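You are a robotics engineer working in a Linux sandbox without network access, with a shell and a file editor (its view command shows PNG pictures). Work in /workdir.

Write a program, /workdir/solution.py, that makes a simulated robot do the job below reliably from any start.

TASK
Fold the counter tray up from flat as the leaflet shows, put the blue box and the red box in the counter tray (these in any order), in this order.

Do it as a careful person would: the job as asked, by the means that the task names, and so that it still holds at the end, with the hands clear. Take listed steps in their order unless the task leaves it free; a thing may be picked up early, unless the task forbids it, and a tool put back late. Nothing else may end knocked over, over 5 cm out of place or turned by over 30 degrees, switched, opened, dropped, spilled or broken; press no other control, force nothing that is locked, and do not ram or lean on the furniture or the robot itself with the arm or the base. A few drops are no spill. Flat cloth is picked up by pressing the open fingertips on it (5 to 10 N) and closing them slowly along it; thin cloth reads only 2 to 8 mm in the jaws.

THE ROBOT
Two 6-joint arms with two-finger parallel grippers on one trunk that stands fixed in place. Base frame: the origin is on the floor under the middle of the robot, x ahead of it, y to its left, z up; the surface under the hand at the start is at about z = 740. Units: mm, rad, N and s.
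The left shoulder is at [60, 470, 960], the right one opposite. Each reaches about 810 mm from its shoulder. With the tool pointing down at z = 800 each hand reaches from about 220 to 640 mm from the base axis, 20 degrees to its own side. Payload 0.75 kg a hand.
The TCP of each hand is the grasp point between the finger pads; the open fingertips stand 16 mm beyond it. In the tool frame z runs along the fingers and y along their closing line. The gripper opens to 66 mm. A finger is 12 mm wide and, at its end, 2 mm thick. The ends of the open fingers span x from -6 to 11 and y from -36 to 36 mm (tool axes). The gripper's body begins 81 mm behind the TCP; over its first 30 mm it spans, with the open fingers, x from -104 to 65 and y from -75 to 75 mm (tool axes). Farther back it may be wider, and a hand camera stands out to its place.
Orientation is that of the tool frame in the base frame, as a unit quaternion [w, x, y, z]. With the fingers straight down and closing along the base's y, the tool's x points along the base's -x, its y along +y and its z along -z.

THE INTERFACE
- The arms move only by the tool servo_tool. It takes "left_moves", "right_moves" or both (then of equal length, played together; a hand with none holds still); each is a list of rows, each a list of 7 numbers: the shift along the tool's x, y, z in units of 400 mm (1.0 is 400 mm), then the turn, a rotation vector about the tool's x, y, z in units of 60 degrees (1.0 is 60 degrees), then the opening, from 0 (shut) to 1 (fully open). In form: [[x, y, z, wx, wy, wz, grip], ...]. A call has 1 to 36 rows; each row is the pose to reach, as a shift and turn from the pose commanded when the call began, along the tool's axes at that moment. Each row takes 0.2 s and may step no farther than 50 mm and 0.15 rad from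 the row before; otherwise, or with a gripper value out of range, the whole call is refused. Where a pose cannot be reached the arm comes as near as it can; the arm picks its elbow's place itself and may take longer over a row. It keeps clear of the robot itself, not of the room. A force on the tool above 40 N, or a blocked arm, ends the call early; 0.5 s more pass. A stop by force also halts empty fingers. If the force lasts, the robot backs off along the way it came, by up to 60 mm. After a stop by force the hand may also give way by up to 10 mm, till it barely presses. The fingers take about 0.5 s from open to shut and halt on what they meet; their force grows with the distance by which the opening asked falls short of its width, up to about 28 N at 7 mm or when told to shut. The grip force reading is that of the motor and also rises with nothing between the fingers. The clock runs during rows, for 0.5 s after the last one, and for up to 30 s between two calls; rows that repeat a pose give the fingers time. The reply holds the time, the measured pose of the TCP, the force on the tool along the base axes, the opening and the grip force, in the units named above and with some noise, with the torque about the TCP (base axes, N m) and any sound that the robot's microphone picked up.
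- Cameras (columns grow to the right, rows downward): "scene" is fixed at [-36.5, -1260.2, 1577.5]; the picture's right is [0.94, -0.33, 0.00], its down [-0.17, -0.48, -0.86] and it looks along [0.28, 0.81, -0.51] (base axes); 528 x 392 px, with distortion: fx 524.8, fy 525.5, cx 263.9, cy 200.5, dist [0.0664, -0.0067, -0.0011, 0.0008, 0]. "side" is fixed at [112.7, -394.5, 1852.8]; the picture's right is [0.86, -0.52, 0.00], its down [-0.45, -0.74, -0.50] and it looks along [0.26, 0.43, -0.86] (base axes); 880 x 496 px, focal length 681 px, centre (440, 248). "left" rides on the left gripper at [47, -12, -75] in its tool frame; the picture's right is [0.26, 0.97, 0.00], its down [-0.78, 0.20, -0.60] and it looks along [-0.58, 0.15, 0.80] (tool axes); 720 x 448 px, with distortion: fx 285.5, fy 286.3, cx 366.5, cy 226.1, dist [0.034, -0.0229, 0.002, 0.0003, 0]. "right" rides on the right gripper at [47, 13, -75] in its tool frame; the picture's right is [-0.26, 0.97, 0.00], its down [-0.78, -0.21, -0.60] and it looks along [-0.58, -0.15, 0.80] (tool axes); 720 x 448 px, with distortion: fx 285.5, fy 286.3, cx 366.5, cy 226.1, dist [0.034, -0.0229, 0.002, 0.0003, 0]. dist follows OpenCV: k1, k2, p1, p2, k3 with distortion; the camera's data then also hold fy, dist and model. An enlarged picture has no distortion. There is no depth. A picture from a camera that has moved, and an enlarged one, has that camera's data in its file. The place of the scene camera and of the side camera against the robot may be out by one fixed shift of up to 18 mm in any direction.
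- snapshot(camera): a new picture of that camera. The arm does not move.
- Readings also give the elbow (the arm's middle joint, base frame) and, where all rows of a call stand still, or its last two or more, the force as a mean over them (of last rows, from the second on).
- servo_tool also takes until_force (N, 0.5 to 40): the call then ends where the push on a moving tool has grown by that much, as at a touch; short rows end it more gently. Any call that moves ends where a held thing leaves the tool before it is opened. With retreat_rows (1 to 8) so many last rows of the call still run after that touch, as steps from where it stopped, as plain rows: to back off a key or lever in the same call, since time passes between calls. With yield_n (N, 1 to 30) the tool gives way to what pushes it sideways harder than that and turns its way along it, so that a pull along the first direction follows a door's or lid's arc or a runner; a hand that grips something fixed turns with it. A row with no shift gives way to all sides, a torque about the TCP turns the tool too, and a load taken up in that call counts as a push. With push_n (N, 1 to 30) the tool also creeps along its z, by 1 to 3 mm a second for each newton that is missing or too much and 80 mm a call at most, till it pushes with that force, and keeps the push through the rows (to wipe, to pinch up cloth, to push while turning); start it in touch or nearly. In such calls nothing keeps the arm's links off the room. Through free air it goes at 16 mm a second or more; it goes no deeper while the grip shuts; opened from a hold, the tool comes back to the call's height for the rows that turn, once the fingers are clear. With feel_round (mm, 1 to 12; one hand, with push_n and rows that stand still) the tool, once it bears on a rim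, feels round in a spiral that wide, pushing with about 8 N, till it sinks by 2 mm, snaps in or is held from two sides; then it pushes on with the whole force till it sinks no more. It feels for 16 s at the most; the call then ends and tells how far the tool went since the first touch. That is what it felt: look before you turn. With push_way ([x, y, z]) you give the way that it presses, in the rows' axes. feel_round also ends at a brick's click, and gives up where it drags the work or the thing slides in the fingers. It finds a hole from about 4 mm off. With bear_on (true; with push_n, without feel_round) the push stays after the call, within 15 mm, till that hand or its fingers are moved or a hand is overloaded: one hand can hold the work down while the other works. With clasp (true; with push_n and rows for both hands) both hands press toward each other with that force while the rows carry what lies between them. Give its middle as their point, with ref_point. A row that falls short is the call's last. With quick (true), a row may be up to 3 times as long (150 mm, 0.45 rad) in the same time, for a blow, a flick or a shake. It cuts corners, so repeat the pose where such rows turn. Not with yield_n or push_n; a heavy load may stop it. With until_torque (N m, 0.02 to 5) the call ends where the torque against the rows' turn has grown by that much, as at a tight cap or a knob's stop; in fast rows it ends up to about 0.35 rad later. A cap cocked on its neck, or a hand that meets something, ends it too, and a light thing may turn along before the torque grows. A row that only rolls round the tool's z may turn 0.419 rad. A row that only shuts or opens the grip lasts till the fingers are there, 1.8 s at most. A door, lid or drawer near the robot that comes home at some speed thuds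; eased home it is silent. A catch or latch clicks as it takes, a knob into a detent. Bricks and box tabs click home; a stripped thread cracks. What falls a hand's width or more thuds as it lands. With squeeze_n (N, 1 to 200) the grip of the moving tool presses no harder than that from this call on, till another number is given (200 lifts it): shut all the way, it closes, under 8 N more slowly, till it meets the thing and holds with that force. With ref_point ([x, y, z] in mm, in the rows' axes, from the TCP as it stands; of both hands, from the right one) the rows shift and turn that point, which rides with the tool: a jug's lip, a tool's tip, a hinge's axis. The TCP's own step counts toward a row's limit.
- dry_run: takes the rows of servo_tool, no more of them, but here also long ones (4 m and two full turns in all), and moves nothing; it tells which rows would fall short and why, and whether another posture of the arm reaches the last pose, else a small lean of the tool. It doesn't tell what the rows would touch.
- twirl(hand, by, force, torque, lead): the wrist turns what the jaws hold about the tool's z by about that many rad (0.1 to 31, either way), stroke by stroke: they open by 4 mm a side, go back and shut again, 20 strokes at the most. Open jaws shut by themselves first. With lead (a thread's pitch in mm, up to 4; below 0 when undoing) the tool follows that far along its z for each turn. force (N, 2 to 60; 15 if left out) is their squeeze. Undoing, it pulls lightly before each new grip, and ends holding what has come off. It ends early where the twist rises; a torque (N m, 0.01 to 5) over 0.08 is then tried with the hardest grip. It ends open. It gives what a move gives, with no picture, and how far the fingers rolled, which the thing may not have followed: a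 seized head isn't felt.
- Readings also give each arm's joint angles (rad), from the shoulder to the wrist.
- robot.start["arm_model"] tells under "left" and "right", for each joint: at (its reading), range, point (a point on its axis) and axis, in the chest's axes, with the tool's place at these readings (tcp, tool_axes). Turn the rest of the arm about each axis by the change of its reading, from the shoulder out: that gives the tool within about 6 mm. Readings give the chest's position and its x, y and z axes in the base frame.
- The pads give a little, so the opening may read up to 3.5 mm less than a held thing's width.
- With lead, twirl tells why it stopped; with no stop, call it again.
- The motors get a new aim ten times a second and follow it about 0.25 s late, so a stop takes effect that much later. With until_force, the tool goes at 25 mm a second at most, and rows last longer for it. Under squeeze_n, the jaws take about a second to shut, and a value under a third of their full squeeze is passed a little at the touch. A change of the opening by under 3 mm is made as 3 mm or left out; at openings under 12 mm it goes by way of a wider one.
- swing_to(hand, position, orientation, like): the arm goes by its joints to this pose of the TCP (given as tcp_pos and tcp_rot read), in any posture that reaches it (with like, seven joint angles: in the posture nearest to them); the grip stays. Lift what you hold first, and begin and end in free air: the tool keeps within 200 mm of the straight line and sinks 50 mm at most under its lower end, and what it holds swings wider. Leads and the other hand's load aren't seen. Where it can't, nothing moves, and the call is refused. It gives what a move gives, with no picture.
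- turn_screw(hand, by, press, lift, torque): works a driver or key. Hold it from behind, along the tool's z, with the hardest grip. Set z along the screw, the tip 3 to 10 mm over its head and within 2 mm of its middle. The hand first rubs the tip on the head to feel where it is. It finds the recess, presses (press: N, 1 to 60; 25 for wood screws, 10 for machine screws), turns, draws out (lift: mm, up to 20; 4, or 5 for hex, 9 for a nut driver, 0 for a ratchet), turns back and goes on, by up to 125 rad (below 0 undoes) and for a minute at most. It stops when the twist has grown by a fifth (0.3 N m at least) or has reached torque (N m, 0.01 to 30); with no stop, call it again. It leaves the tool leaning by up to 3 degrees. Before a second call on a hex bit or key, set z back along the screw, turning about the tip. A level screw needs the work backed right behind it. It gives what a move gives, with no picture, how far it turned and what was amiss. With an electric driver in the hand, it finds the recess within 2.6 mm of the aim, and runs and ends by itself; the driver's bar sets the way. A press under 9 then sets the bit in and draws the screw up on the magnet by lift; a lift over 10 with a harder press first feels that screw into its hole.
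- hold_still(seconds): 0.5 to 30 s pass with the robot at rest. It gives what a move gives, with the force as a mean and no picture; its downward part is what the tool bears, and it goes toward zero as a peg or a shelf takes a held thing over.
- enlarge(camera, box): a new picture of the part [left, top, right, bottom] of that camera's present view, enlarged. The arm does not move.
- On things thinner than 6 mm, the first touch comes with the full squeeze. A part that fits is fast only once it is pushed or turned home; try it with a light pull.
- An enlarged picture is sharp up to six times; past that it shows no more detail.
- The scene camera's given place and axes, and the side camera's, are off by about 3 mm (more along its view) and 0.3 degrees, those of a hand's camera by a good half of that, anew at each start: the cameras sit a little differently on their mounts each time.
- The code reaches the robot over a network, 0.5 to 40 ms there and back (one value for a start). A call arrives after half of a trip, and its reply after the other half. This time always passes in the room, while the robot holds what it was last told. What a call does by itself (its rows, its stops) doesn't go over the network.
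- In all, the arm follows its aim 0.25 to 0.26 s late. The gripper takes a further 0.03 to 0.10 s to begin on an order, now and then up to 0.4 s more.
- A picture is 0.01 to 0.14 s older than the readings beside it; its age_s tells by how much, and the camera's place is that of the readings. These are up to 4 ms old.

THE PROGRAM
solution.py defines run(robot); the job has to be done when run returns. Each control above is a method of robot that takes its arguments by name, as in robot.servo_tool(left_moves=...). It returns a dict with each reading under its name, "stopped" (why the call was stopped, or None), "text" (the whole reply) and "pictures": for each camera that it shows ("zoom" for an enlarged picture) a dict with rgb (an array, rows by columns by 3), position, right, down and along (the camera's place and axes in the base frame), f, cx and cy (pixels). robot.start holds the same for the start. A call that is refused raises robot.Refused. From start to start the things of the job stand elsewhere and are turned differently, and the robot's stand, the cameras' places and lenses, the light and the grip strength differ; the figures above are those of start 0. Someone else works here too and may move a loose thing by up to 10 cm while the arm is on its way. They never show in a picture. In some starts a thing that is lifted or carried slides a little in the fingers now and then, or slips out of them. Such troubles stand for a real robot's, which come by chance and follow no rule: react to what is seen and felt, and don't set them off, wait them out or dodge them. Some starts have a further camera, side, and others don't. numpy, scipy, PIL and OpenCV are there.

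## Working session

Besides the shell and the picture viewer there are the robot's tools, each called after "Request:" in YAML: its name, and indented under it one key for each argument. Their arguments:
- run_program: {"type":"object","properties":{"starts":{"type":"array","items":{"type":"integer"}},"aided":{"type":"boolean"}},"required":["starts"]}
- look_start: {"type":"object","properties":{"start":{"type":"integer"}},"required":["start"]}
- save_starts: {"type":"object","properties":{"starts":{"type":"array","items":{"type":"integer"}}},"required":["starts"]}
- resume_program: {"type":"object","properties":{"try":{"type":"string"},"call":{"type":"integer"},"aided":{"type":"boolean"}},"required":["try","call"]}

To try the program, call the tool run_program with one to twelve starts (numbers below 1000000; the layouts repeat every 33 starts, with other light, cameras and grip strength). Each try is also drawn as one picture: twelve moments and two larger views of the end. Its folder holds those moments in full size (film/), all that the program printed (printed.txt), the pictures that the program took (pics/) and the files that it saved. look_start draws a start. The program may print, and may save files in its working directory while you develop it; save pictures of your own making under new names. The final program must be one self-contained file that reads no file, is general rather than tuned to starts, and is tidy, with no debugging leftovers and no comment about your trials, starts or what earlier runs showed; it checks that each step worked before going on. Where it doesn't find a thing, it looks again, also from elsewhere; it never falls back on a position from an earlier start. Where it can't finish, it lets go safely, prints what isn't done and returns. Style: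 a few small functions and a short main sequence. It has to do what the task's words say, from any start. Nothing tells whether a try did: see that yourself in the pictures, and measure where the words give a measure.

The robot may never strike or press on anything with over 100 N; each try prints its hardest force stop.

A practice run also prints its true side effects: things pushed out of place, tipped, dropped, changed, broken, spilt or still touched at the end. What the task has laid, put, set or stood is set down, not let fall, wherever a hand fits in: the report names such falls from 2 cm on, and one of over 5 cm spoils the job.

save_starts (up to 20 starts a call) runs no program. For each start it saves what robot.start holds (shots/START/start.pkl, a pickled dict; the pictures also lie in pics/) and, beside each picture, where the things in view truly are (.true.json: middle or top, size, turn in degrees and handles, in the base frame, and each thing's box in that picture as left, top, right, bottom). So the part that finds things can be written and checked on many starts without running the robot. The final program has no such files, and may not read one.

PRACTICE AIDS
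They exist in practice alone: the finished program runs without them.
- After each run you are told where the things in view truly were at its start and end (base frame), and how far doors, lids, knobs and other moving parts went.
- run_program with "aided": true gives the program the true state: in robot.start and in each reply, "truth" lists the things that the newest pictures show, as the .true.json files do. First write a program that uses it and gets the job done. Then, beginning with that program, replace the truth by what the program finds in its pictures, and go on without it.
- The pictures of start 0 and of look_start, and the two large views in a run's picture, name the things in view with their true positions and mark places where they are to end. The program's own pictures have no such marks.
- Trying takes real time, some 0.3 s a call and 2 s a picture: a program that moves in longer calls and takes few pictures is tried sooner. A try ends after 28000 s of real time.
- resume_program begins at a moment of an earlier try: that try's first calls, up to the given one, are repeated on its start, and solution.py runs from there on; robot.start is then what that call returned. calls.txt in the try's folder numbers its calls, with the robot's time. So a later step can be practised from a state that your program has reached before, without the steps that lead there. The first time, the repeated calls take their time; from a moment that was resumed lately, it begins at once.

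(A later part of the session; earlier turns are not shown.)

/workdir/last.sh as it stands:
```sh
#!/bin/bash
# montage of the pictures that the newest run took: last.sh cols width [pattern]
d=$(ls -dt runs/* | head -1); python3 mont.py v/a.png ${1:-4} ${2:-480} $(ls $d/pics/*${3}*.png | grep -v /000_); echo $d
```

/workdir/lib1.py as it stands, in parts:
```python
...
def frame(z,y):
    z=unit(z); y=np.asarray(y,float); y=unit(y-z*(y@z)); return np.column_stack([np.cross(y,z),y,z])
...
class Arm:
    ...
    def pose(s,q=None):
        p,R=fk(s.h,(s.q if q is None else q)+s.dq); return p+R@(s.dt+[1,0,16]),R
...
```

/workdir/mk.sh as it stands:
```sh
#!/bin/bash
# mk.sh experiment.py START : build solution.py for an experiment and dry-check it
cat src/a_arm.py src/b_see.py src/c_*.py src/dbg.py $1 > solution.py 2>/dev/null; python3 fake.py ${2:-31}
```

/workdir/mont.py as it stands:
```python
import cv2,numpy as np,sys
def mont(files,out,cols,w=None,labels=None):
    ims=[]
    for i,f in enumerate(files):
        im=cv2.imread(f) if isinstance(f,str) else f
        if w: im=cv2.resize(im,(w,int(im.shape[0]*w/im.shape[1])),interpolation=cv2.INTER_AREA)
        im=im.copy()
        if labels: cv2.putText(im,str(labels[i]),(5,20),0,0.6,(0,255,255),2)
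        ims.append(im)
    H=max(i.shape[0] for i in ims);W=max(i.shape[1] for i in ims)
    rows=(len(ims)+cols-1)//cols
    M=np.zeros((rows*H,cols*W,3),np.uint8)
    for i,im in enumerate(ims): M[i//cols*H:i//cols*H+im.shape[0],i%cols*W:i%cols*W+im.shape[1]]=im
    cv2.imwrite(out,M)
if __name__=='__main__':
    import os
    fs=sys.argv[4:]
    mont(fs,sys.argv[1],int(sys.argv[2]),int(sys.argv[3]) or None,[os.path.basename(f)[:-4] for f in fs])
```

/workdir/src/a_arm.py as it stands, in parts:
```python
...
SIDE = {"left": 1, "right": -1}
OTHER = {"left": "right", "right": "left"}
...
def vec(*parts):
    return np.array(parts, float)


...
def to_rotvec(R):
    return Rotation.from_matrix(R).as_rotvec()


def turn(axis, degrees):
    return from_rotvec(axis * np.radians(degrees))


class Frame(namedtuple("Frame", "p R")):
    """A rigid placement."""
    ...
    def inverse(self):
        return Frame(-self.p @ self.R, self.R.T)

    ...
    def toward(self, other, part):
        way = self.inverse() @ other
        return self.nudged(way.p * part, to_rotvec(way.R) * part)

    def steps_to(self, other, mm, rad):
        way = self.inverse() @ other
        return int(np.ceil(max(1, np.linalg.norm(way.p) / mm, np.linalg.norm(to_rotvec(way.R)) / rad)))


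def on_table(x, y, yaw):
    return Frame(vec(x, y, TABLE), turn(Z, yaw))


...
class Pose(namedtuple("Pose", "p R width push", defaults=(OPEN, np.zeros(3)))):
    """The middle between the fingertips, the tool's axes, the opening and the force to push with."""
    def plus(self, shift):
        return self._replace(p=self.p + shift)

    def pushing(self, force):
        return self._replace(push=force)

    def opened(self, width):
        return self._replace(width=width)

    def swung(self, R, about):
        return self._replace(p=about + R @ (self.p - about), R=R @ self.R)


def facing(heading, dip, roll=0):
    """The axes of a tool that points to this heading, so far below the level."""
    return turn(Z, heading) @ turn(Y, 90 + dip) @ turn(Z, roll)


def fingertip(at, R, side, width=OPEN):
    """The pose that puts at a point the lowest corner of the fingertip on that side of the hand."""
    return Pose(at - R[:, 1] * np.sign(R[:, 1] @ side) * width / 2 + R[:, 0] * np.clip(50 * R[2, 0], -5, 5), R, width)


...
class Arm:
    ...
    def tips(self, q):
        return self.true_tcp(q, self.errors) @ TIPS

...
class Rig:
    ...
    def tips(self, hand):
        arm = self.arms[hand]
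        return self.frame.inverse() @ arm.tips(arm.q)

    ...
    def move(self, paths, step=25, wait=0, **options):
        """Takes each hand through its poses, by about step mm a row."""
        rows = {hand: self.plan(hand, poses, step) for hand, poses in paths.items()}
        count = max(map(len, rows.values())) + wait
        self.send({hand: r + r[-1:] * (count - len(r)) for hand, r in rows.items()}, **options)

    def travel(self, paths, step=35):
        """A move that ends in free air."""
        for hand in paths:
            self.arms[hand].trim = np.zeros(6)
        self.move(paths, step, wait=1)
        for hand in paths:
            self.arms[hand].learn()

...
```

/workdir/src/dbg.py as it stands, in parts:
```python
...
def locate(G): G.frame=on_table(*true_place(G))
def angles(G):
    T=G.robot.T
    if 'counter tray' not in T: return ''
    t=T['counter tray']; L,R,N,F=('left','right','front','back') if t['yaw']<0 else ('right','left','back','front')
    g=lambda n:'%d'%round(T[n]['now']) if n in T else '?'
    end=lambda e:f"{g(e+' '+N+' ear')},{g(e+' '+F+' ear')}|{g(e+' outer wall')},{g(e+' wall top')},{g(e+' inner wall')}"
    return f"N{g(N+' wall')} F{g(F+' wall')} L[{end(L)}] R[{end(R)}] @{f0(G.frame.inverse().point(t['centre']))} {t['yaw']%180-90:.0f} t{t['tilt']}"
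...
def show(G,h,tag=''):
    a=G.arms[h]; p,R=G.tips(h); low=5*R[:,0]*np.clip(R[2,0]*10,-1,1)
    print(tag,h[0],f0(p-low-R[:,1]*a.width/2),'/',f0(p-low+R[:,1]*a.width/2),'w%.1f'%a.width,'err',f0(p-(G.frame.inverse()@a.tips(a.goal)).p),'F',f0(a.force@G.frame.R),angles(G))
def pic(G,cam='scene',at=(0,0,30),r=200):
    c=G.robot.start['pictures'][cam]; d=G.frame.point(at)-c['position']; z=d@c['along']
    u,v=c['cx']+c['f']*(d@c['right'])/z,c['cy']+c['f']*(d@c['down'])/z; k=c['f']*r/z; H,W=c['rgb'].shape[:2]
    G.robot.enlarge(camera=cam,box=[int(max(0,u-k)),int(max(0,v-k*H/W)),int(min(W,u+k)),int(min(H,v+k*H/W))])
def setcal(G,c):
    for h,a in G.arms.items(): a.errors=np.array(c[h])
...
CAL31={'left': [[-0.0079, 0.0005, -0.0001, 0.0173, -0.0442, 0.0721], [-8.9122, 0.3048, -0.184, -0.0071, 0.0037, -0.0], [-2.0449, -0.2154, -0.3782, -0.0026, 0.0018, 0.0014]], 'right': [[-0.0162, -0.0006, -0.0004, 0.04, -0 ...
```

Request:
run_program:
  starts: [31]
  aided: true

```text
start 31: the program ran to its end; ended at 70 s after 46 calls; force stops 0; side effects: none; picture: runs/019_start31/film.png
truly, at the start (base frame, mm): counter tray middle [393.0, 17.0, 741.0], turned 85.0 degrees; blue box middle [496.0, 421.0, 761.0], turned 148.0 degrees; counter tray inside top [389.0, 17.0, 743.0], turned 85.0 degrees; red box middle [563.0, -255.0, 761.0], turned -28.0 degrees; long anchor bolt middle [357.0, -570.0, 798.0], turned -90.0 degrees; long anchor bolt middle [301.0, -570.0, 798.0], turned -90.0 degrees; long anchor bolt middle [413.0, -570.0, 798.0], turned -90.0 degrees; long anchor bolt middle [469.0, -570.0, 798.0], turned -90.0 degrees; long slit sleeve middle [357.0, -510.0, 786.0], turned -115.0 degrees; long slit sleeve middle [301.0, -510.0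, 786.0], turned -80.0 degrees; drilled bolt holder middle [385.0, -540.0, 757.0], turned -90.0 degrees; long slit sleeve middle [413.0, -510.0, 786.0], turned -55.0 degrees; long slit sleeve middle [469.0, -510.0, 786.0], turned -90.0 degrees; counter tray right inner wall middle [409.0, 200.0, 741.0], turned to 0.0 degrees (shut 90.0, open 0.0); counter tray right wall top middle [407.0, 169.0, 741.0], turned to 0.0 degrees (shut 90.0, open 0.0); counter tray right back ear middle [312.0, 140.0, 741.0], turned to 0.0 degrees (shut 90.0, open 0.0)
truly, at the end (base frame, mm): counter tray middle [439.0, -3.0, 742.0], turned 67.0 degrees; blue box middle [496.0, 421.0, 761.0], turned 148.0 degrees; counter tray inside top [435.0, -2.0, 743.0], turned 67.0 degrees; red box middle [563.0, -255.0, 761.0], turned -28.0 degrees; counter tray back wall middle [360.0, 29.0, 762.0], turned to 44.3 degrees (shut 90.0, open 0.0); counter tray left back ear middle [316.0, -78.0, 761.0], turned to -1.0 degrees (shut 90.0, open 0.0); counter tray left outer wall middle [393.0, -114.0, 742.0], turned to -0.0 degrees (shut 90.0, open 0.0); counter tray left wall top middle [380.0, -144.0, 741.0], turned to 0.0 degrees (shut 90.0, open 0.0); counter tray right back ear middle [406.0, 136.0, 761.0], turned to 0.0 degrees (shut 90.0, open 0.0); counter tray left inner wall middle [368.0, -173.0, 742.0], turned to 0.0 degrees (shut 90.0, open 0.0); counter tray left front ear middle [479.0, -145.0, 742.0], turned to 0.2 degrees (shut 90.0, open 0.0); counter tray front wall middle [525.0, -39.0, 742.0], turned to 0.2 degrees (shut 90.0, open 0.0); counter tray right outer wall middle [485.0, 108.0, 742.0], turned to -0.0 degrees (shut 90.0, open 0.0); counter tray right wall top middle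 [497.0, 138.0, 742.0], turned to 0.0 degrees (shut 90.0, open 0.0); counter tray right inner wall middle [509.0, 167.0, 742.0], turned to 0.0 degrees (shut 90.0, open 0.0); counter tray right front ear middle [568.0, 69.0, 742.0], turned to 0.0 degrees (shut 90.0, open 0.0)
truly, parts that move: counter tray right inner wall turns from 90 (shut) to 0 (open) degrees: 0 at the start, 0 to 0 on the way, 0 at the end; counter tray right wall top turns from 90 (shut) to 0 (open) degrees: 0 at the start, 0 to 0 on the way, 0 at the end; counter tray right back ear turns from 90 (shut) to 0 (open) degrees: 0 at the start, 0 to 0 on the way, 0 at the end; counter tray left inner wall turns from 90 (shut) to 0 (open) degrees: 0 at the start, 0 to 0 on the way, 0 at the end; counter tray left wall top turns from 90 (shut) to 0 (open) degrees: 0 at the start, 0 to 0 on the way, 0 at the end; counter tray left outer wall turns from 90 (shut) to 0 (open) degrees: 0 at the start, 0 to 0.1 on the way, -0 at the end; counter tray right outer wall turns from 90 (shut) to 0 (open) degrees: 0 at the start, 0 to 0.6 on the way, -0 at the end; counter tray left back ear turns from 90 (shut) to 0 (open) degrees: 0 at the start, -1 to 0 on the way, -1 at the end
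,-1,-4 F 3,-7,4 N0 F0 L[0,0|0,0,0] R[0,0|0,0,0] @5,0,2 -5 t0
N0 F0 L[0,0|0,0,0] R[0,0|0,0,0] @3,-1,1 -5 t0
shut l -123,65,1 / -63,65,4 w59.6 err -1,0,0 F -1,0,25 N0 F0 L[0,0|0,0,0] R[0,0|0,0,0] @-2,0,2 -5 t0
up l -108,64,39 / -66,64,5 w54.4 err 0,0,2 F -12,7,22 N41 F0 L[0,0|0,0,0] R[0,0|0,0,0] @-1,0,2 -5 t0
N12 F0 L[0,0|1,0,0] R[0,0|0,0,0] @-7,4,2 -3 t0
16 l 57,58,24 / 122,58,9 w66.0 err 7,3,3 F 23,-8,-6 N12 F7 L[0,0|0,0,0] R[0,0|0,0,0] @-1,1,1 -3 t0
45 l 32,53,45 / 96,52,27 w65.6 err -4,-3,-2 F 15,-8,-4 N12 F0 L[0,0|0,0,0] R[0,0|0,0,0] @-2,2,1 -2 t0
70 l 14,53,62 / 77,52,44 w65.6 err -2,-3,2 F 14,-7,-3 N12 F0 L[0,0|0,0,0] R[0,0|0,0,0] @-2,2,1 -2 t0
100 l -12,53,61 / 51,52,43 w65.6 err -5,-2,-1 F 11,-6,-4 N12 F0 L[0,0|0,0,0] R[0,0|0,0,0] @-2,2,1 -2 t0
125 l -30,53,51 / 33,53,34 w65.6 err -6,-2,-4 F 9,-6,-4 N12 F0 L[0,0|0,0,0] R[0,0|0,0,0] @-2,2,1 -2 t0
150 l -43,55,36 / 20,55,18 w65.6 err -6,0,-5 F 2,-2,1 N12 F0 L[0,0|0,0,0] R[0,0|0,0,0] @-2,0,1 -2 t0
165 l -47,57,23 / 16,57,5 w65.6 err -5,2,-8 F 2,0,3 N12 F0 L[0,0|0,0,0] R[0,0|0,0,0] @-2,0,1 -2 t0
175 l -44,56,21 / 18,56,4 w64.8 err -1,1,-1 F 1,1,14 N12 F0 L[0,0|0,0,0] R[0,0|0,0,0] @-1,-1,1 -2 t0
176 l -45,56,21 / 17,56,4 w64.4 err -2,1,-1 F -1,4,21 N12 F0 L[0,0|0,0,0] R[0,0|0,0,0] @-1,-1,1 -2 t0
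176 l -45,57,20 / 17,56,3 w64.0 err -2,1,-2 F -4,5,30 N12 F0 L[0,0|0,0,0] R[0,0|0,0,0] @-1,-1,1 -2 t0
N12 F0 L[0,0|0,0,0] R[0,0|0,0,0] @-1,0,1 -2 t0
16 l -117,58,3 / -53,58,20 w66.0 err -3,3,-2 F -10,8,4 N12 F0 L[0,0|0,0,0] R[0,0|0,0,0] @0,0,1 -2 t0
45 l -107,58,26 / -44,58,42 w66.0 err -8,3,-4 F -9,3,-4 N37 F0 L[0,0|0,0,0] R[0,0|0,0,0] @0,0,1 -2 t0
70 l -82,57,41 / -19,56,58 w66.0 err -3,2,-2 F -8,8,-2 N66 F0 L[0,0|0,0,0] R[0,0|0,0,0] @1,0,1 -3 t0
100 l -60,56,44 / 4,56,61 w66.0 err -3,1,0 F -11,8,4 N94 F0 L[0,0|0,0,0] R[0,0|0,0,0] @1,0,1 -3 t0
125 l -47,55,36 / 17,54,52 w66.0 err -8,-1,-2 F -15,9,8 N97 F0 L[0,0|0,0,0] R[-1,0|0,0,0] @8,-2,1 -7 t0
150 l -27,60,17 / 36,60,34 w65.6 err -1,5,-7 F -7,6,3 N44 F0 L[0,0|0,0,0] R[-1,0|0,0,0] @51,-22,2 -23 t0
165 l -25,60,4 / 39,60,20 w65.6 err -4,5,-9 F -7,7,2 N44 F0 L[0,0|0,0,0] R[-1,0|0,0,0] @51,-22,2 -23 t0
175 l -25,59,1 / 39,59,17 w66.0 err -5,4,-5 F -9,10,12 N44 F0 L[0,0|0,0,0] R[-1,0|0,0,0] @51,-22,2 -23 t0
176 l -25,59,1 / 39,59,17 w66.0 err -5,4,-4 F -9,9,20 N44 F0 L[0,0|0,0,0] R[-1,0|0,0,0] @51,-22,2 -23 t0
176 l -24,60,1 / 39,60,17 w65.6 err -4,5,-4 F -8,8,24 N44 F0 L[0,0|0,0,0] R[-1,0|0,0,0] @51,-22,2 -23 t0
N44 F0 L[0,0|0,0,0] R[-1,0|0,0,0] @52,-22,2 -23 t0
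```

```bash
cd /workdir; head -3 runs/019_start31/printed.txt; ./last.sh 3 480
```

```text
shut l 63,65,3 / 124,65,0 w61.2 err 1,0,0 F -7,5,20 N0 F0 L[0,0|0,0,0] R[0,0|0,0,0] @1,0,2 -5 t0
up l 67,63,4 / 97,63,28 w39.2 err -5,-1,-4 F 3,-7,4 N0 F0 L[0,0|0,0,0] R[0,0|0,0,0] @5,0,2 -5 t0
N0 F0 L[0,0|0,0,0] R[0,0|0,0,0] @3,-1,1 -5 t0
runs/019_start31
```

View /workdir/runs/019_start31/film.png

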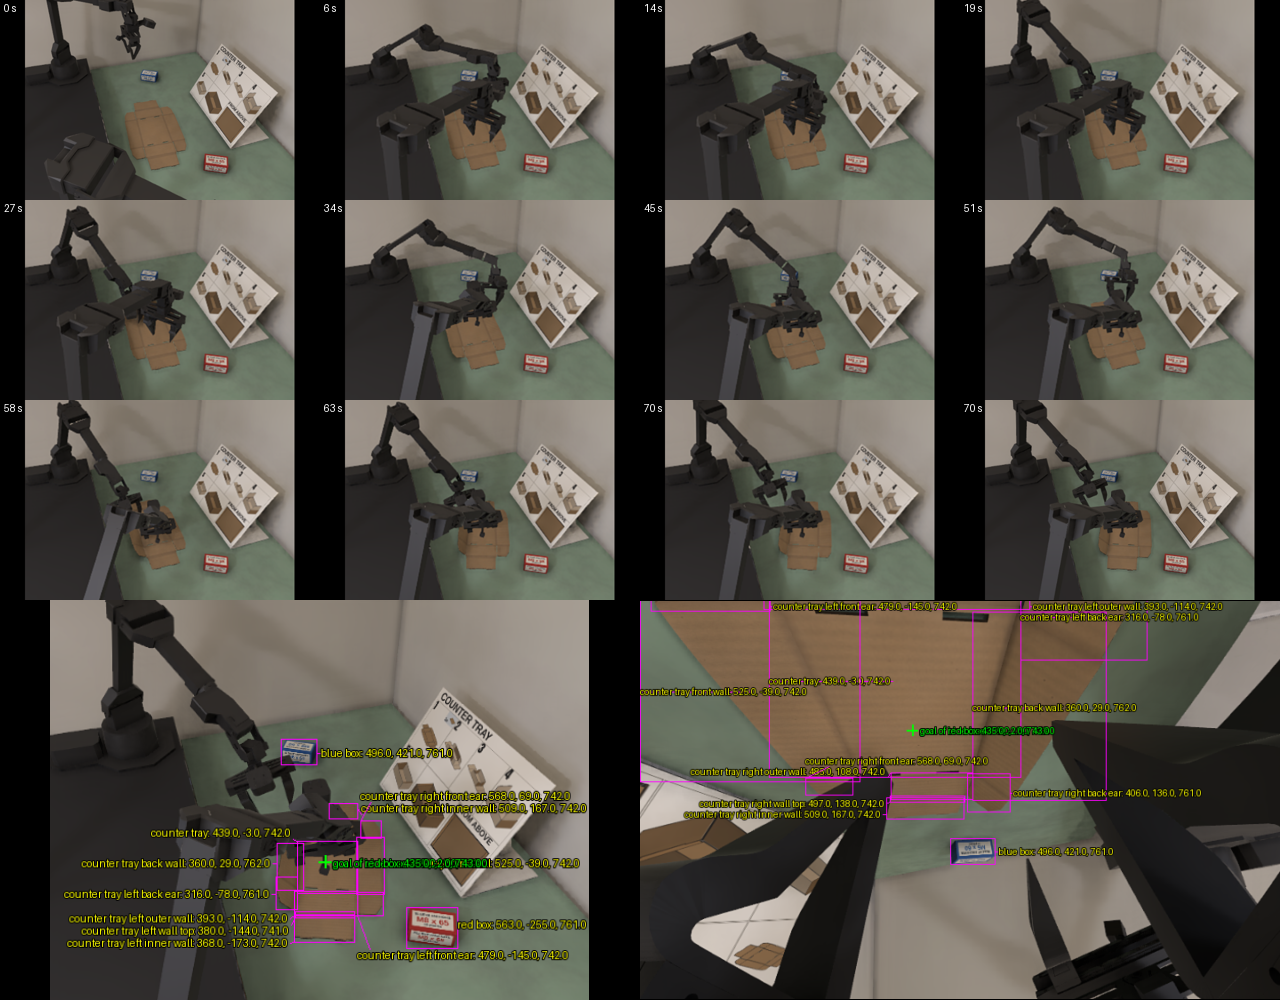

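```bash
cd /workdir
cat > e9.py <<'E'
def crease(G,h,edge,o,R0,deg,**opt):
    k=np.cross(o,Z); P=fingertip(edge+5*o,turn(k,-2.8)@R0,o)
    G.travel({h:[P.plus(90*Z)]}); G.travel({h:[P.plus(8*Z)]})
    G.move({h:[P,P.pushing(-13*Z),P.pushing(-13*Z),P.pushing(-13*Z).opened(52)]},wait=2); show(G,h,'shut')
    w=G.arms[h].width
    P=Pose(G.tips(h).p*[1,1,0]+P.p*Z,P.R,0,-16*Z); c=P.p*[1,1,0]+(w/2-57)*o+1.5*Z
    G.move({h:[P,P]+[P.swung(turn(k,d),c) for d in np.linspace(0,deg,8)[1:]]},squeeze_n=8); show(G,h,'up')
    G.move({h:[P.swung(turn(k,d),c) for d in np.linspace(deg,20,4)[1:]]})
    P=P.swung(turn(k,20),c).opened(G.arms[h].width+4)
    G.move({h:[P,P.pushing(0*Z),P.pushing(0*Z).plus(10*Z),P.pushing(0*Z).plus(60*Z)]},squeeze_n=200); print(angles(G))
def raise_wall(G,h,o,test=False):
    g=OTHER[h]; k=np.cross(o,Z); R=turn(k,-15)@facing(-90,70-8*o[0]); c=64*o+55*Y+1.5*Z
    def A(d,F=1):
        e=turn(k,d)@o; tip=c+57*e-12*turn(k,max(d,70))@o
        return fingertip(tip,R,o).pushing(F*(.035*d*np.cross(k,e)-e*np.clip((70-d)/8,0,3)))
    H=fingertip(vec(0,-55,3)-10*o,facing(90,60),o,20)
    G.travel({h:[A(15,0).plus(12*o+70*Z)],g:[H.plus(100*Z)]}); G.travel({h:[A(15,0).plus(12*o)],g:[H.plus(8*Z)]})
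    G.move({g:[H,H.pushing(-18*Z)]})
    G.move({h:[A(15,0),A(15)]+[A(d) for d in np.linspace(15,130,13)[1:]]}); show(G,h,130)
    if test:
        def to(*ds):
            G.move({h:[A(d,d>100) if d>0 else A(35,0).plus(-d*o) for d in ds]},step=10); print(ds[-1],angles(G)[:5],end='; ')
        to(100,70,35); to(70,100,130); to(100,70,35); to(70,100,130); G.robot.hold_still(seconds=20); to(100,70,35)
        for b in(62,72):
            to(-b); to(35); to(70,100,130); to(100,70,35)
        to(70,100,130)
    for a,b,F in((130,160,1),(160,175,1),(175,176,2)):
        G.move({h:[A(d,F) for d in np.linspace(a,b,3)[1:]]}); show(G,h,b)
    G.move({h:[A(d,(d-85)/90) for d in (160,140,120,100)]+[A(70,0),A(70,0).plus(60*Z)]},step=12); print(angles(G))
    G.move({g:[H,H.plus(100*Z-60*Y)]})
def exp(G):
    setcal(G,CAL31); locate(G)
    G.travel({h:[Pose(vec(-20,s*230,200),facing(-s*45,90))] for h,s in SIDE.items()})
    for o in(X,-X):
        crease(G,'left',121.3*o+65*Y,o,facing(-90,84),44); locate(G)
    for o in(X,-X):
        raise_wall(G,'left',o,o[0]<0); locate(G)
    pic(G)
E
./mk.sh e9.py
```

```text
calls 45
left [ 0.6  0.3  0.3 -1.2  0.4 -1.4] [1.2 1.4 1.8 0.6 1.6 0.6]
right [-0.6  0.   1.3 -0.1  0.5 -1.3] [0.8 1.  1.9 0.7 1.3 0. ]!! joint jump 2 left [ 0.7  1.1  0.6  0.1  1.4 -0.9] [ 0.7  1.3  0.3  0.1  1.6 -1. ]
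!! joint jump 5 left [ 0.9  0.9  1.4 -0.9  0.5 -0.2] [ 0.9  0.9  1.4 -1.2  0.5  0.2]
```

Request:
run_program:
  starts: [31]
  aided: true

```text
start 31: the program crashed; ended at 27 s after 13 calls; force stops 0; side effects: none; picture: runs/020_start31/film.png
truly, at the start (base frame, mm): counter tray middle [393.0, 17.0, 741.0], turned 85.0 degrees; blue box middle [496.0, 421.0, 761.0], turned 148.0 degrees; counter tray inside top [389.0, 17.0, 743.0], turned 85.0 degrees; red box middle [563.0, -255.0, 761.0], turned -28.0 degrees; long anchor bolt middle [357.0, -570.0, 798.0], turned -90.0 degrees; long anchor bolt middle [301.0, -570.0, 798.0], turned -90.0 degrees; long anchor bolt middle [413.0, -570.0, 798.0], turned -90.0 degrees; long anchor bolt middle [469.0, -570.0, 798.0], turned -90.0 degrees; long slit sleeve middle [357.0, -510.0, 786.0], turned -115.0 degrees; long slit sleeve middle [301.0, -510.0, 786.0], turned -80.0 degrees; drilled bolt holder middle [385.0, -540.0, 757.0], turned -90.0 degrees; long slit sleeve middle [413.0, -510.0, 786.0], turned -55.0 degrees; long slit sleeve middle [469.0, -510.0, 786.0], turned -90.0 degrees; counter tray right inner wall middle [409.0, 200.0, 741.0], turned to 0.0 degrees (shut 90.0, open 0.0); counter tray right wall top middle [407.0, 169.0, 741.0], turned to 0.0 degrees (shut 90.0, open 0.0); counter tray right back ear middle [312.0, 140.0, 741.0], turned to 0.0 degrees (shut 90.0, open 0.0)
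truly, at the end (base frame, mm): counter tray middle [407.0, 15.0, 741.0], turned 85.0 degrees; blue box middle [496.0, 421.0, 761.0], turned 148.0 degrees; counter tray inside top [403.0, 15.0, 743.0], turned 85.0 degrees; red box middle [563.0, -255.0, 761.0], turned -28.0 degrees; counter tray right back ear middle [327.0, 138.0, 749.0], turned to 0.0 degrees (shut 90.0, open 0.0); counter tray back wall middle [315.0, 23.0, 749.0], turned to 15.4 degrees (shut 90.0, open 0.0); counter tray right outer wall middle [418.0, 134.0, 742.0], turned to 0.1 degrees (shut 90.0, open 0.0); counter tray right wall top middle [420.0, 167.0, 742.0], turned to -0.0 degrees (shut 90.0, open 0.0); counter tray right inner wall middle [423.0, 198.0, 742.0], turned to -0.0 degrees (shut 90.0, open 0.0); counter tray left back ear middle [306.0, -93.0, 749.0], turned to 0.3 degrees (shut 90.0, open 0.0); counter tray right front ear middle [509.0, 122.0, 742.0], turned to 0.2 degrees (shut 90.0, open 0.0); counter tray front wall middle [500.0, 7.0, 742.0], turned to 0.0 degrees (shut 90.0, open 0.0); counter tray left inner wall middle [391.0, -169.0, 742.0], turned to 0.0 degrees (shut 90.0, open 0.0); counter tray left outer wall middle [396.0, -105.0, 742.0], turned to 0.0 degrees (shut 90.0, open 0.0); counter tray left wall top middle [394.0, -137.0, 742.0], turned to 0.0 degrees (shut 90.0, open 0.0); counter tray left front ear middle [488.0, -109.0, 742.0], turned to 0.0 degrees (shut 90.0, open 0.0)
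truly, parts that move: counter tray right inner wall turns from 90 (shut) to 0 (open) degrees: 0 at the start, 0 to 0 on the way, -0 at the end; counter tray right wall top turns from 90 (shut) to 0 (open) degrees: 0 at the start, 0 to 0 on the way, -0 at the end; counter tray right back ear turns from 90 (shut) to 0 (open) degrees: 0 at the start, 0 to 0 on the way, 0 at the end; counter tray left inner wall turns from 90 (shut) to 0 (open) degrees: 0 at the start, 0 to 0 on the way, 0 at the end; counter tray left wall top turns from 90 (shut) to 0 (open) degrees: 0 at the start, 0 to 0 on the way, 0 at the end; counter tray left outer wall turns from 90 (shut) to 0 (open) degrees: 0 at the start, 0 to 0 on the way, 0 at the end; counter tray right outer wall turns from 90 (shut) to 0 (open) degrees: 0 at the start, 0 to 0.1 on the way, 0.1 at the end; counter tray left back ear turns from 90 (shut) to 0 (open) degrees: 0 at the start, 0 to 0.3 on the way, 0.3 at the end
shut l 67,65,2 / 122,65,0 w54.8 err 1,0,-1 F -8,7,16 N0 F0 L[0,0|0,0,0] R[0,0|0,0,0] @-1,0,2 -5 t0
up l 71,66,6 / 87,66,19 w20.8 err -7,2,-10 F 2,-1,2 N0 F0 L[0,0|0,0,0] R[0,0|0,0,0] @1,1,1 -5 t0
N0 F0 L[0,0|0,0,0] R[0,0|0,0,0] @12,-1,1 -6 t0
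shut l -122,65,1 / -67,65,4 w55.2 err -2,0,1 F -6,6,21 N0 F0 L[0,0|0,0,0] R[0,0|0,0,0] @-1,1,2 -5 t0
up l -107,65,39 / -65,64,4 w55.2 err 0,1,0 F -11,8,22 N43 F0 L[0,0|0,0,0] R[0,0|0,0,0] @-1,1,2 -5 t0
N15 F0 L[0,0|0,0,0] R[0,0|0,0,0] @2,0,1 -5 t0
Traceback (most recent call last):
  File "solution.py", line 457, in run
    try: exp(G)
         ~~~^^^
  File "solution.py", line 496, in exp
    raise_wall(G,'left',o,o[0]<0); locate(G)
    ~~~~~~~~~~^^^^^^^^^^^^^^^^^^^
  File "solution.py", line 476, in raise_wall
    G.travel({h:[A(15,0).plus(12*o+70*Z)],g:[H.plus(100*Z)]}); G.travel({h:[A(15,0).plus(12*o)],g:[H.plus(8*Z)]})
    ~~~~~~~~^^^^^^^^^^^^^^^^^^^^^^^^^^^^^^^^^^^^^^^^^^^^^^^^^
  File "solution.py", line 247, in travel
    self.move(paths, step, wait=1)
    ~~~~~~~~~^^^^^^^^^^^^^^^^^^^^^
  File "solution.py", line 239, in move
    rows = {hand: self.plan(hand, poses, step) for hand, poses in paths.items()}
                  ~~~~~~~~~^^^^^^^^^^^^^^^^^^^
  File "solution.py", line 231, in plan
    raise Failed(f"the {hand} hand can't reach {end.p.round()}")
<run_path>.Failed: the left hand can't reach [507.  57. 826.]
```

```bash
cd /workdir; cat > e10.py <<'E'
def crease(G,h,edge,o,R0,deg,**opt):
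    k=np.cross(o,Z); P=fingertip(edge+5*o,turn(k,-2.8)@R0,o)
    G.travel({h:[P.plus(60*Z)]}); G.travel({h:[P.plus(8*Z)]})
    G.move({h:[P,P.pushing(-13*Z),P.pushing(-13*Z),P.pushing(-13*Z).opened(52)]},wait=2); show(G,h,'shut')
    w=G.arms[h].width
    P=Pose(G.tips(h).p*[1,1,0]+P.p*Z,P.R,0,-20*Z); c=P.p*[1,1,0]+(w/2-57)*o+1.5*Z
    G.move({h:[P,P]},squeeze_n=6); show(G,h,'sq')
    for d in (2,5,10,16,25,35,44):
        G.move({h:[P.swung(turn(k,d),c)]},step=8); show(G,h,d)
        if d in(2,10): G.robot.enlarge(camera=h,box=[240,100,520,250])
def exp(G):
    setcal(G,CAL31); locate(G)
    G.travel({h:[Pose(vec(-20,s*230,200),facing(-s*45,90))] for h,s in SIDE.items()})
    crease(G,'left',121.3*X+65*Y,X,facing(-90,84),44)
E
./mk.sh e10.py
```

```text
calls 12
left [ 0.6  0.3  0.4 -1.2  0.5 -1.1] [0.9 1.4 1.5 0.1 1.5 0.6]
right [-0.6  0.   1.5 -0.1  1.2 -0.6] [ 0.7  0.4  1.9 -0.   1.3  0. ]
```

Request:
run_program:
  starts: [31]
  aided: true

```text
start 31: the program ran to its end; ended at 18 s after 14 calls; force stops 0; side effects: tray front is still touched; picture: runs/021_start31/film.png
truly, at the start (base frame, mm): counter tray middle [393.0, 17.0, 741.0], turned 85.0 degrees; blue box middle [496.0, 421.0, 761.0], turned 148.0 degrees; counter tray inside top [389.0, 17.0, 743.0], turned 85.0 degrees; red box middle [563.0, -255.0, 761.0], turned -28.0 degrees; long anchor bolt middle [357.0, -570.0, 798.0], turned -90.0 degrees; long anchor bolt middle [301.0, -570.0, 798.0], turned -90.0 degrees; long anchor bolt middle [413.0, -570.0, 798.0], turned -90.0 degrees; long anchor bolt middle [469.0, -570.0, 798.0], turned -90.0 degrees; long slit sleeve middle [357.0, -510.0, 786.0], turned -115.0 degrees; long slit sleeve middle [301.0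, -510.0, 786.0], turned -80.0 degrees; drilled bolt holder middle [385.0, -540.0, 757.0], turned -90.0 degrees; long slit sleeve middle [413.0, -510.0, 786.0], turned -55.0 degrees; long slit sleeve middle [469.0, -510.0, 786.0], turned -90.0 degrees; counter tray right inner wall middle [409.0, 200.0, 741.0], turned to 0.0 degrees (shut 90.0, open 0.0); counter tray right wall top middle [407.0, 169.0, 741.0], turned to 0.0 degrees (shut 90.0, open 0.0); counter tray right back ear middle [312.0, 140.0, 741.0], turned to 0.0 degrees (shut 90.0, open 0.0)
truly, at the end (base frame, mm): counter tray middle [392.0, 16.0, 742.0], turned 85.0 degrees; blue box middle [496.0, 421.0, 761.0], turned 148.0 degrees; counter tray inside top [388.0, 16.0, 743.0], turned 85.0 degrees; red box middle [563.0, -255.0, 761.0], turned -28.0 degrees; counter tray right front ear middle [485.0, 125.0, 760.0], turned to 0.0 degrees (shut 90.0, open 0.0); counter tray front wall middle [477.0, 9.0, 761.0], turned to 42.8 degrees (shut 90.0, open 0.0); counter tray right outer wall middle [402.0, 136.0, 742.0], turned to 0.0 degrees (shut 90.0, open 0.0); counter tray right wall top middle [404.0, 168.0, 742.0], turned to 0.0 degrees (shut 90.0, open 0.0); counter tray right inner wall middle [407.0, 199.0, 742.0], turned to 0.0 degrees (shut 90.0, open 0.0); counter tray right back ear middle [310.0, 139.0, 742.0], turned to 0.0 degrees (shut 90.0, open 0.0); counter tray left front ear middle [467.0, -106.0, 760.0], turned to 0.0 degrees (shut 90.0, open 0.0); counter tray back wall middle [299.0, 23.0, 742.0], turned to -0.0 degrees (shut 90.0, open 0.0); counter tray left outer wall middle [383.0, -104.0, 742.0], turned to 0.0 degrees (shut 90.0, open 0.0); counter tray left inner wall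 middle [378.0, -168.0, 742.0], turned to 0.0 degrees (shut 90.0, open 0.0); counter tray left wall top middle [380.0, -136.0, 742.0], turned to 0.0 degrees (shut 90.0, open 0.0); counter tray left back ear middle [292.0, -93.0, 742.0], turned to 0.0 degrees (shut 90.0, open 0.0)
truly, parts that move: counter tray right inner wall turns from 90 (shut) to 0 (open) degrees: 0 at the start, 0 to 0 on the way, 0 at the end; counter tray right wall top turns from 90 (shut) to 0 (open) degrees: 0 at the start, 0 to 0 on the way, 0 at the end; counter tray right back ear turns from 90 (shut) to 0 (open) degrees: 0 at the start, 0 to 0 on the way, 0 at the end; counter tray left inner wall turns from 90 (shut) to 0 (open) degrees: 0 at the start, 0 to 0 on the way, 0 at the end; counter tray left wall top turns from 90 (shut) to 0 (open) degrees: 0 at the start, 0 to 0 on the way, 0 at the end; counter tray left outer wall turns from 90 (shut) to 0 (open) degrees: 0 at the start, 0 to 0 on the way, 0 at the end; counter tray right outer wall turns from 90 (shut) to 0 (open) degrees: 0 at the start, 0 to 0 on the way, 0 at the end; counter tray left back ear turns from 90 (shut) to 0 (open) degrees: 0 at the start, 0 to 0 on the way, 0 at the end
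shut l 67,65,2 / 121,65,0 w54.4 err 1,0,0 F -4,4,18 N0 F0 L[0,0|0,0,0] R[0,0|0,0,0] @-1,-1,2 -5 t0
sq l 68,65,3 / 122,65,1 w54.4 err 1,0,0 F -10,7,23 N0 F0 L[0,0|0,0,0] R[0,0|0,0,0] @-1,-1,2 -5 t0
2 l 67,65,2 / 121,65,1 w54.4 err 0,0,-1 F 13,-8,14 N0 F2 L[0,0|0,0,0] R[0,0|0,0,0] @-1,-1,2 -5 t0
5 l 67,65,3 / 122,65,5 w54.4 err 0,0,0 F 12,-8,14 N0 F4 L[0,0|0,0,0] R[0,0|0,0,0] @-1,-1,2 -5 t0
10 l 66,65,3 / 120,65,10 w54.4 err 0,0,0 F 12,-8,13 N0 F9 L[0,0|0,0,0] R[0,0|0,0,0] @-1,-1,2 -5 t0
16 l 66,65,3 / 119,66,15 w54.4 err 0,0,0 F 11,-7,13 N0 F15 L[0,0|0,0,0] R[0,0|0,0,0] @-1,-1,2 -5 t0
25 l 66,64,4 / 116,65,24 w54.4 err -1,0,0 F 9,-6,14 N0 F24 L[0,0|0,0,0] R[0,0|0,0,0] @-1,-1,2 -5 t0
35 l 65,64,5 / 111,65,33 w54.4 err 0,0,0 F 6,-7,14 N0 F34 L[0,0|0,0,0] R[0,0|0,0,0] @-1,-1,2 -5 t0
44 l 64,64,4 / 106,64,39 w54.4 err -1,0,-1 F 5,-4,14 N0 F43 L[0,0|0,0,0] R[0,0|0,0,0] @-1,-1,2 -5 t0
```

```bash
cd /workdir
cat > src/c_fold.py <<'E'
# ---------------------------------------------------------------- folding

PLACE = vec(370, 60, 0)


def slide(rig, goal, hands):
    """Slides the blank to a place with the fingertips of one hand or both."""
    way = rig.frame.inverse() @ goal
    half = turn(Z, -np.degrees(to_rotvec(way.R)[2]) / 2)
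    touch = {hand: fingertip(vec(0, 100 * SIDE[hand] * (len(hands) - 1), 3), facing(-65 * SIDE[hand], 68), X, 0).swung(half, 0 * Z)
             for hand in hands}
    parts = [Frame(0 * Z, np.eye(3)).toward(way, part) for part in np.linspace(0, 1, way.steps_to(Frame(0 * Z, np.eye(3)), 6, 0.04) + 1)]
    paths = {hand: [Pose(*(part @ pose), 0, -9 * Z) for part in parts] for hand, pose in touch.items()}
    rig.travel({hand: [pose.plus(90 * Z), pose.plus(10 * Z)] for hand, pose in touch.items()})
    rig.move({hand: [touch[hand]] + path for hand, path in paths.items()}, wait=1)
    for hand in hands: show(rig, hand, 'slid')  # DBG
    rig.move({hand: [path[-1].pushing(0 * Z).plus(z * Z) for z in (0, 15, 90)] for hand, path in paths.items()})


def crease(rig, hand, edge, out, R):
    """Bends a flat flap up a little: one fingertip pins its crease, the other lifts its free edge."""
    axis = np.cross(out, Z)
    astride = fingertip(edge + 5 * out, turn(axis, -2.8) @ R, out)
    rig.travel({hand: [astride.plus(70 * Z)]})
    rig.travel({hand: [astride.plus(8 * Z)]})
    pressing = astride.pushing(-13 * Z)
    rig.move({hand: [astride, pressing, pressing, pressing.opened(52)]}, wait=2)
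    pinch = Pose(np.r_[rig.tips(hand).p[:2], astride.p[2]], astride.R, 0, -20 * Z)
    hinge = np.r_[pinch.p[:2], 1.5] + (rig.arms[hand].width / 2 - 57) * out
    rig.move({hand: [pinch]}, wait=1, squeeze_n=6)
    rig.move({hand: [pinch.swung(turn(axis, d), hinge) for d in np.r_[1, 2:47:2]]})
    show(rig, hand, 'crease')  # DBG
    rig.move({hand: [pinch.swung(turn(axis, d), hinge) for d in range(44, 19, -4)]})
    free = pinch.swung(turn(axis, 20), hinge).opened(rig.arms[hand].width + 4)
    rig.move({hand: [free] + [free.pushing(0 * Z).plus(z * Z) for z in (0, 10, 60)]}, squeeze_n=200)


def raise_long_wall(rig, hand, out, test=False):
    """Folds a creased long wall right over onto the floor, so that it springs back to upright."""
    side, axis, holder = SIDE[hand], np.cross(out, Z), OTHER[hand]
    R = turn(axis, -15) @ facing(-90 * side, 70 - 8 * out[0])

    def at(angle, effort=1):
        along = turn(axis, angle) @ out
        tip = 64 * out + vec(0, 55 * side, 1.5) + 57 * along - 12 * turn(axis, max(angle, 70)) @ out
        return fingertip(tip, R, out).pushing(effort * (0.035 * angle * np.cross(axis, along) - along * np.clip((70 - angle) / 8, 0, 3)))

    hold = fingertip(vec(0, -65 * side, 3) - 10 * out, facing(90 * side, 55), out, 20)
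    beside = at(15, 0).plus(12 * out)
    rig.travel({hand: [beside.plus(70 * Z)], holder: [hold.plus(90 * Z)]})
    rig.travel({hand: [beside], holder: [hold.plus(8 * Z)]})
    rig.move({holder: [hold, hold.pushing(-18 * Z)]})
    rig.move({hand: [at(15, 0)] + [at(angle) for angle in np.linspace(15, 130, 17)]})
    show(rig, hand, 130)  # DBG
    if test:
        def to(*ds):
            rig.move({hand:[at(d,d>100) if d>0 else at(35,0).plus(-d*out) for d in ds]},step=10); print(ds[-1],angles(rig)[:4],end='; ')
        to(100,70,35); to(70,100,130); to(100,70,35); to(70,100,130); rig.robot.hold_still(seconds=20); to(100,70,35)
        for b in(40,52):
            to(-b); to(35); to(70,100,130); to(100,70,35)
        to(70,100,130)
    rig.move({hand: [at(angle) for angle in np.linspace(135, 175, 5)] + [at(176, 2)]})
    show(rig, hand, 'flat')  # DBG
    rig.move({hand: [at(angle, (angle - 85) / 90) for angle in (160, 140, 120, 100)] + [at(70, 0), at(70, 0).plus(50 * Z)]}, step=10)
    rig.move({holder: [hold, hold.plus(90 * Z)]})
    print(angles(rig))  # DBG


def fold_ear(rig, hand, out):
    """Swings an ear in and pinches it flat against its long wall, so that it springs back to square."""
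    end = Y * SIDE[hand]
    R = facing(-90 * SIDE[hand], 72)

    def at(inner, outer, along):
        return fingertip((64 + outer) * out + (87.5 + along) * end + 28 * Z, R, out, outer - inner)

    path = [at(24, 24, 38), at(6, 6, 38), at(-10, 6, 36), at(-24, 6, 26), at(-34, 5, 10), at(-34, 3, -8), at(-25, 3, -24), at(-12, 3, -32), at(0, 0, -32)]
    rig.travel({hand: [path[0].plus(60 * Z), path[0]]})
    for p in path[1:]:
        rig.move({hand: [p]}, step=8); show(rig, hand)  # DBG
    rig.move({hand: [at(-12, 3, -32), at(-25, 3, -24), at(-34, 3, -8), at(-34, 5, 10), at(-34, 10, 22), at(-34, 10, 22).plus(60 * Z)]}, step=8)
    print(angles(rig))  # DBG


E
cat > e11.py <<'E'
def exp(G):
    setcal(G,CAL31); locate(G)
    G.travel({h:[Pose(vec(-20,s*230,200),facing(-s*45,90))] for h,s in SIDE.items()})
    slide(G,on_table(*PLACE),SIDE); locate(G); print(G.frame.p)
    for o in(X,-X):
        crease(G,'left',121.3*o+65*Y,o,facing(-90,84)); locate(G)
    crease(G,'left',210.3*Y,Y,facing(0,90)); locate(G)
    G.travel({'left':[Pose(vec(-20,200,130),facing(-70,80))]})
    for o in(X,-X):
        raise_long_wall(G,'left',o,o[0]<0); locate(G)
    pic(G)
E
sed -i 's/for z in (0, 15, 90)\] for hand, path/for z in (0, 15, 90)] + [Pose(way.point(vec(-20, 230 * SIDE[hand], 150)), facing(-60 * SIDE[hand], 80))] for hand, path/' src/c_fold.py
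./mk.sh e11.py
```

```text
calls 54
left [ 0.5  0.2  0.3 -1.3  0.4 -1.4] [1.1 1.4 1.9 0.6 1.7 0.9]
right [-0.6  0.   1.4 -0.1  0.4 -1.7] [0.9 1.  1.9 1.1 1.3 0. ]!! joint jump 5 left [ 0.7  1.1  0.8  0.1  1.3 -1. ] [ 0.7  1.3  0.3  0.1  1.5 -1. ]
!! joint jump 27 left [ 0.6  1.1  0.8  0.5  1.3 -1.2] [ 0.6  1.3  0.4  0.5  1.5 -1.2]
```

Request:
run_program:
  starts: [31]
  aided: true

```text
start 31: the program crashed; ended at 140 s after 53 calls; force stops 1, the hardest at 40 N; side effects: tray is still touched; tray back is still touched; picture: runs/022_start31/film.png
truly, at the start (base frame, mm): counter tray middle [393.0, 17.0, 741.0], turned 85.0 degrees; blue box middle [496.0, 421.0, 761.0], turned 148.0 degrees; counter tray inside top [389.0, 17.0, 743.0], turned 85.0 degrees; red box middle [563.0, -255.0, 761.0], turned -28.0 degrees; long anchor bolt middle [357.0, -570.0, 798.0], turned -90.0 degrees; long anchor bolt middle [301.0, -570.0, 798.0], turned -90.0 degrees; long anchor bolt middle [413.0, -570.0, 798.0], turned -90.0 degrees; long anchor bolt middle [469.0, -570.0, 798.0], turned -90.0 degrees; long slit sleeve middle [357.0, -510.0, 786.0], turned -115.0 degrees; long slit sleeve middle [301.0, -510.0, 786.0], turned -80.0 degrees; drilled bolt holder middle [385.0, -540.0, 757.0], turned -90.0 degrees; long slit sleeve middle [413.0, -510.0, 786.0], turned -55.0 degrees; long slit sleeve middle [469.0, -510.0, 786.0], turned -90.0 degrees; counter tray right inner wall middle [409.0, 200.0, 741.0], turned to 0.0 degrees (shut 90.0, open 0.0); counter tray right wall top middle [407.0, 169.0, 741.0], turned to 0.0 degrees (shut 90.0, open 0.0); counter tray right back ear middle [312.0, 140.0, 741.0], turned to 0.0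 degrees (shut 90.0, open 0.0)
truly, at the end (base frame, mm): counter tray middle [393.0, 59.0, 741.0], turned 91.0 degrees; blue box middle [496.0, 421.0, 761.0], turned 148.0 degrees; counter tray inside top [389.0, 59.0, 743.0], turned 91.0 degrees; red box middle [563.0, -255.0, 761.0], turned -28.0 degrees; counter tray left outer wall middle [394.0, -61.0, 742.0], turned to 0.8 degrees (shut 90.0, open 0.0); counter tray back wall middle [353.0, 59.0, 759.0], turned to 144.2 degrees (shut 90.0, open 0.0); counter tray right back ear middle [344.0, 172.0, 767.0], turned to -22.4 degrees (shut 90.0, open 0.0); counter tray left back ear middle [346.0, -55.0, 767.0], turned to -22.4 degrees (shut 90.0, open 0.0); counter tray right outer wall middle [392.0, 179.0, 742.0], turned to 0.4 degrees (shut 90.0, open 0.0); counter tray left front ear middle [486.0, -56.0, 742.0], turned to 1.3 degrees (shut 90.0, open 0.0); counter tray left wall top middle [394.0, -93.0, 742.0], turned to -0.1 degrees (shut 90.0, open 0.0); counter tray front wall middle [486.0, 60.0, 742.0], turned to 0.5 degrees (shut 90.0, open 0.0); counter tray right wall top middle [392.0, 211.0, 742.0], turned to -0.0 degrees (shut 90.0, open 0.0); counter tray left inner wall middle [395.0, -125.0, 743.0], turned to -0.1 degrees (shut 90.0, open 0.0); counter tray right front ear middle [484.0, 176.0, 742.0], turned to 0.1 degrees (shut 90.0, open 0.0); counter tray right inner wall middle [391.0, 241.0, 752.0], turned to 19.1 degrees (shut 90.0, open 0.0)
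truly, parts that move: counter tray right inner wall turns from 90 (shut) to 0 (open) degrees: 0 at the start, 0 to 45.2 on the way, 19.1 at the end; counter tray right wall top turns from 90 (shut) to 0 (open) degrees: 0 at the start, -0.2 to 0.8 on the way, -0 at the end; counter tray right back ear turns from 90 (shut) to 0 (open) degrees: 0 at the start, -22.4 to 0 on the way, -22.4 at the end; counter tray left inner wall turns from 90 (shut) to 0 (open) degrees: 0 at the start, -0.1 to 0 on the way, -0.1 at the end; counter tray left wall top turns from 90 (shut) to 0 (open) degrees: 0 at the start, -0.1 to 0.1 on the way, -0.1 at the end; counter tray left outer wall turns from 90 (shut) to 0 (open) degrees: 0 at the start, 0 to 0.8 on the way, 0.8 at the end; counter tray right outer wall turns from 90 (shut) to 0 (open) degrees: 0 at the start, -0.2 to 0.5 on the way, 0.4 at the end; counter tray left back ear turns from 90 (shut) to 0 (open) degrees: 0 at the start, -22.4 to 0 on the way, -22.4 at the end
 0,-1,1 F 8,-7,1 N0 F0 L[0,0|0,0,0] R[0,0|0,0,0] @-18,38,1 0 t0
slid r -13,-64,4 / -13,-64,4 w0.0 err 9,-4,1 F -2,-14,17 N0 F0 L[0,0|0,0,0] R[0,0|0,0,0] @-18,38,1 0 t0
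[376.  58. 740.]
crease l 78,70,3 / 78,70,3 w0.0 err -7,7,-19 F -1,0,13 N0 F0 L[0,0|0,0,0] R[0,0|0,0,0] @5,4,2 0 t0
crease l -106,64,41 / -65,63,3 w55.6 err 0,0,-1 F -11,8,26 N44 F0 L[0,0|0,0,0] R[0,0|0,0,0] @-1,1,2 0 t0
crease l 0,155,3 / 0,195,40 w54.0 err 0,1,-1 F -6,12,25 N16 F0 L[0,0|0,1,45] R[0,1|0,0,0] @0,1,2 0 t0
130 l -34,54,48 / 28,54,31 w64.4 err -6,-1,-5 F 9,-6,-4 N16 F0 L[0,0|0,0,19] R[0,1|0,0,0] @-3,1,1 2 t0
flat l -46,57,20 / 16,56,4 w64.4 err -2,2,-1 F -6,7,23 N16 F0 L[0,0|0,0,19] R[0,1|0,0,0] @-3,2,1 2 t0
N16 F0 L[0,0|0,0,19] R[0,1|0,0,0] @-3,1,1 2 t0
130 l -33,56,36 / 31,56,54 w66.0 err 2,1,1 F -7,6,5 N129 F0 L[0,0|0,0,19] R[0,1|0,0,0] @3,1,1 1 t0
35 N64 ; 130 N127; 35 N67 ; 130 N127; 35 N77 ; -40 N59 ; 35 N62 ; 130 N127; 35 N77 ; -52 N47 ; 35 N62 ; 130 N127; 35 N77 ; 130 N126;    >> stops so far: 1, the hardest at 40 N
   >> stopped in row 5 (right hand): the force on the tool passed its limit at 40 N (the readings are from after the stop); the commanded pose is now the measured one
Traceback (most recent call last):
  File "solution.py", line 541, in run
    try: exp(G)
         ~~~^^^
  File "solution.py", line 553, in exp
    raise_long_wall(G,'left',o,o[0]<0); locate(G)
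    ~~~~~~~~~~~~~~~^^^^^^^^^^^^^^^^^^^
  File "solution.py", line 476, in raise_long_wall
    rig.move({hand: [at(angle) for angle in np.linspace(135, 175, 5)] + [at(176, 2)]})
    ~~~~~~~~^^^^^^^^^^^^^^^^^^^^^^^^^^^^^^^^^^^^^^^^^^^^^^^^^^^^^^^^^^^^^^^^^^^^^^^^^^
  File "solution.py", line 241, in move
    self.send({hand: r + r[-1:] * (count - len(r)) for hand, r in rows.items()}, **options)
    ~~~~~~~~~^^^^^^^^^^^^^^^^^^^^^^^^^^^^^^^^^^^^^^^^^^^^^^^^^^^^^^^^^^^^^^^^^^^^^^^^^^^^^^
  File "solution.py", line 260, in send
    self.servo(fine[first:first + 36], options)
    ~~~~~~~~~~^^^^^^^^^^^^^^^^^^^^^^^^^^^^^^^^^
  File "solution.py", line 276, in servo
    raise Failed("stopped: " + reply["stopped"])
<run_path>.Failed: stopped: stopped in row 5 (right hand): the force on the tool passed its limit at 40 N (the readings are from after the stop); the commanded pose is now the measured one
```

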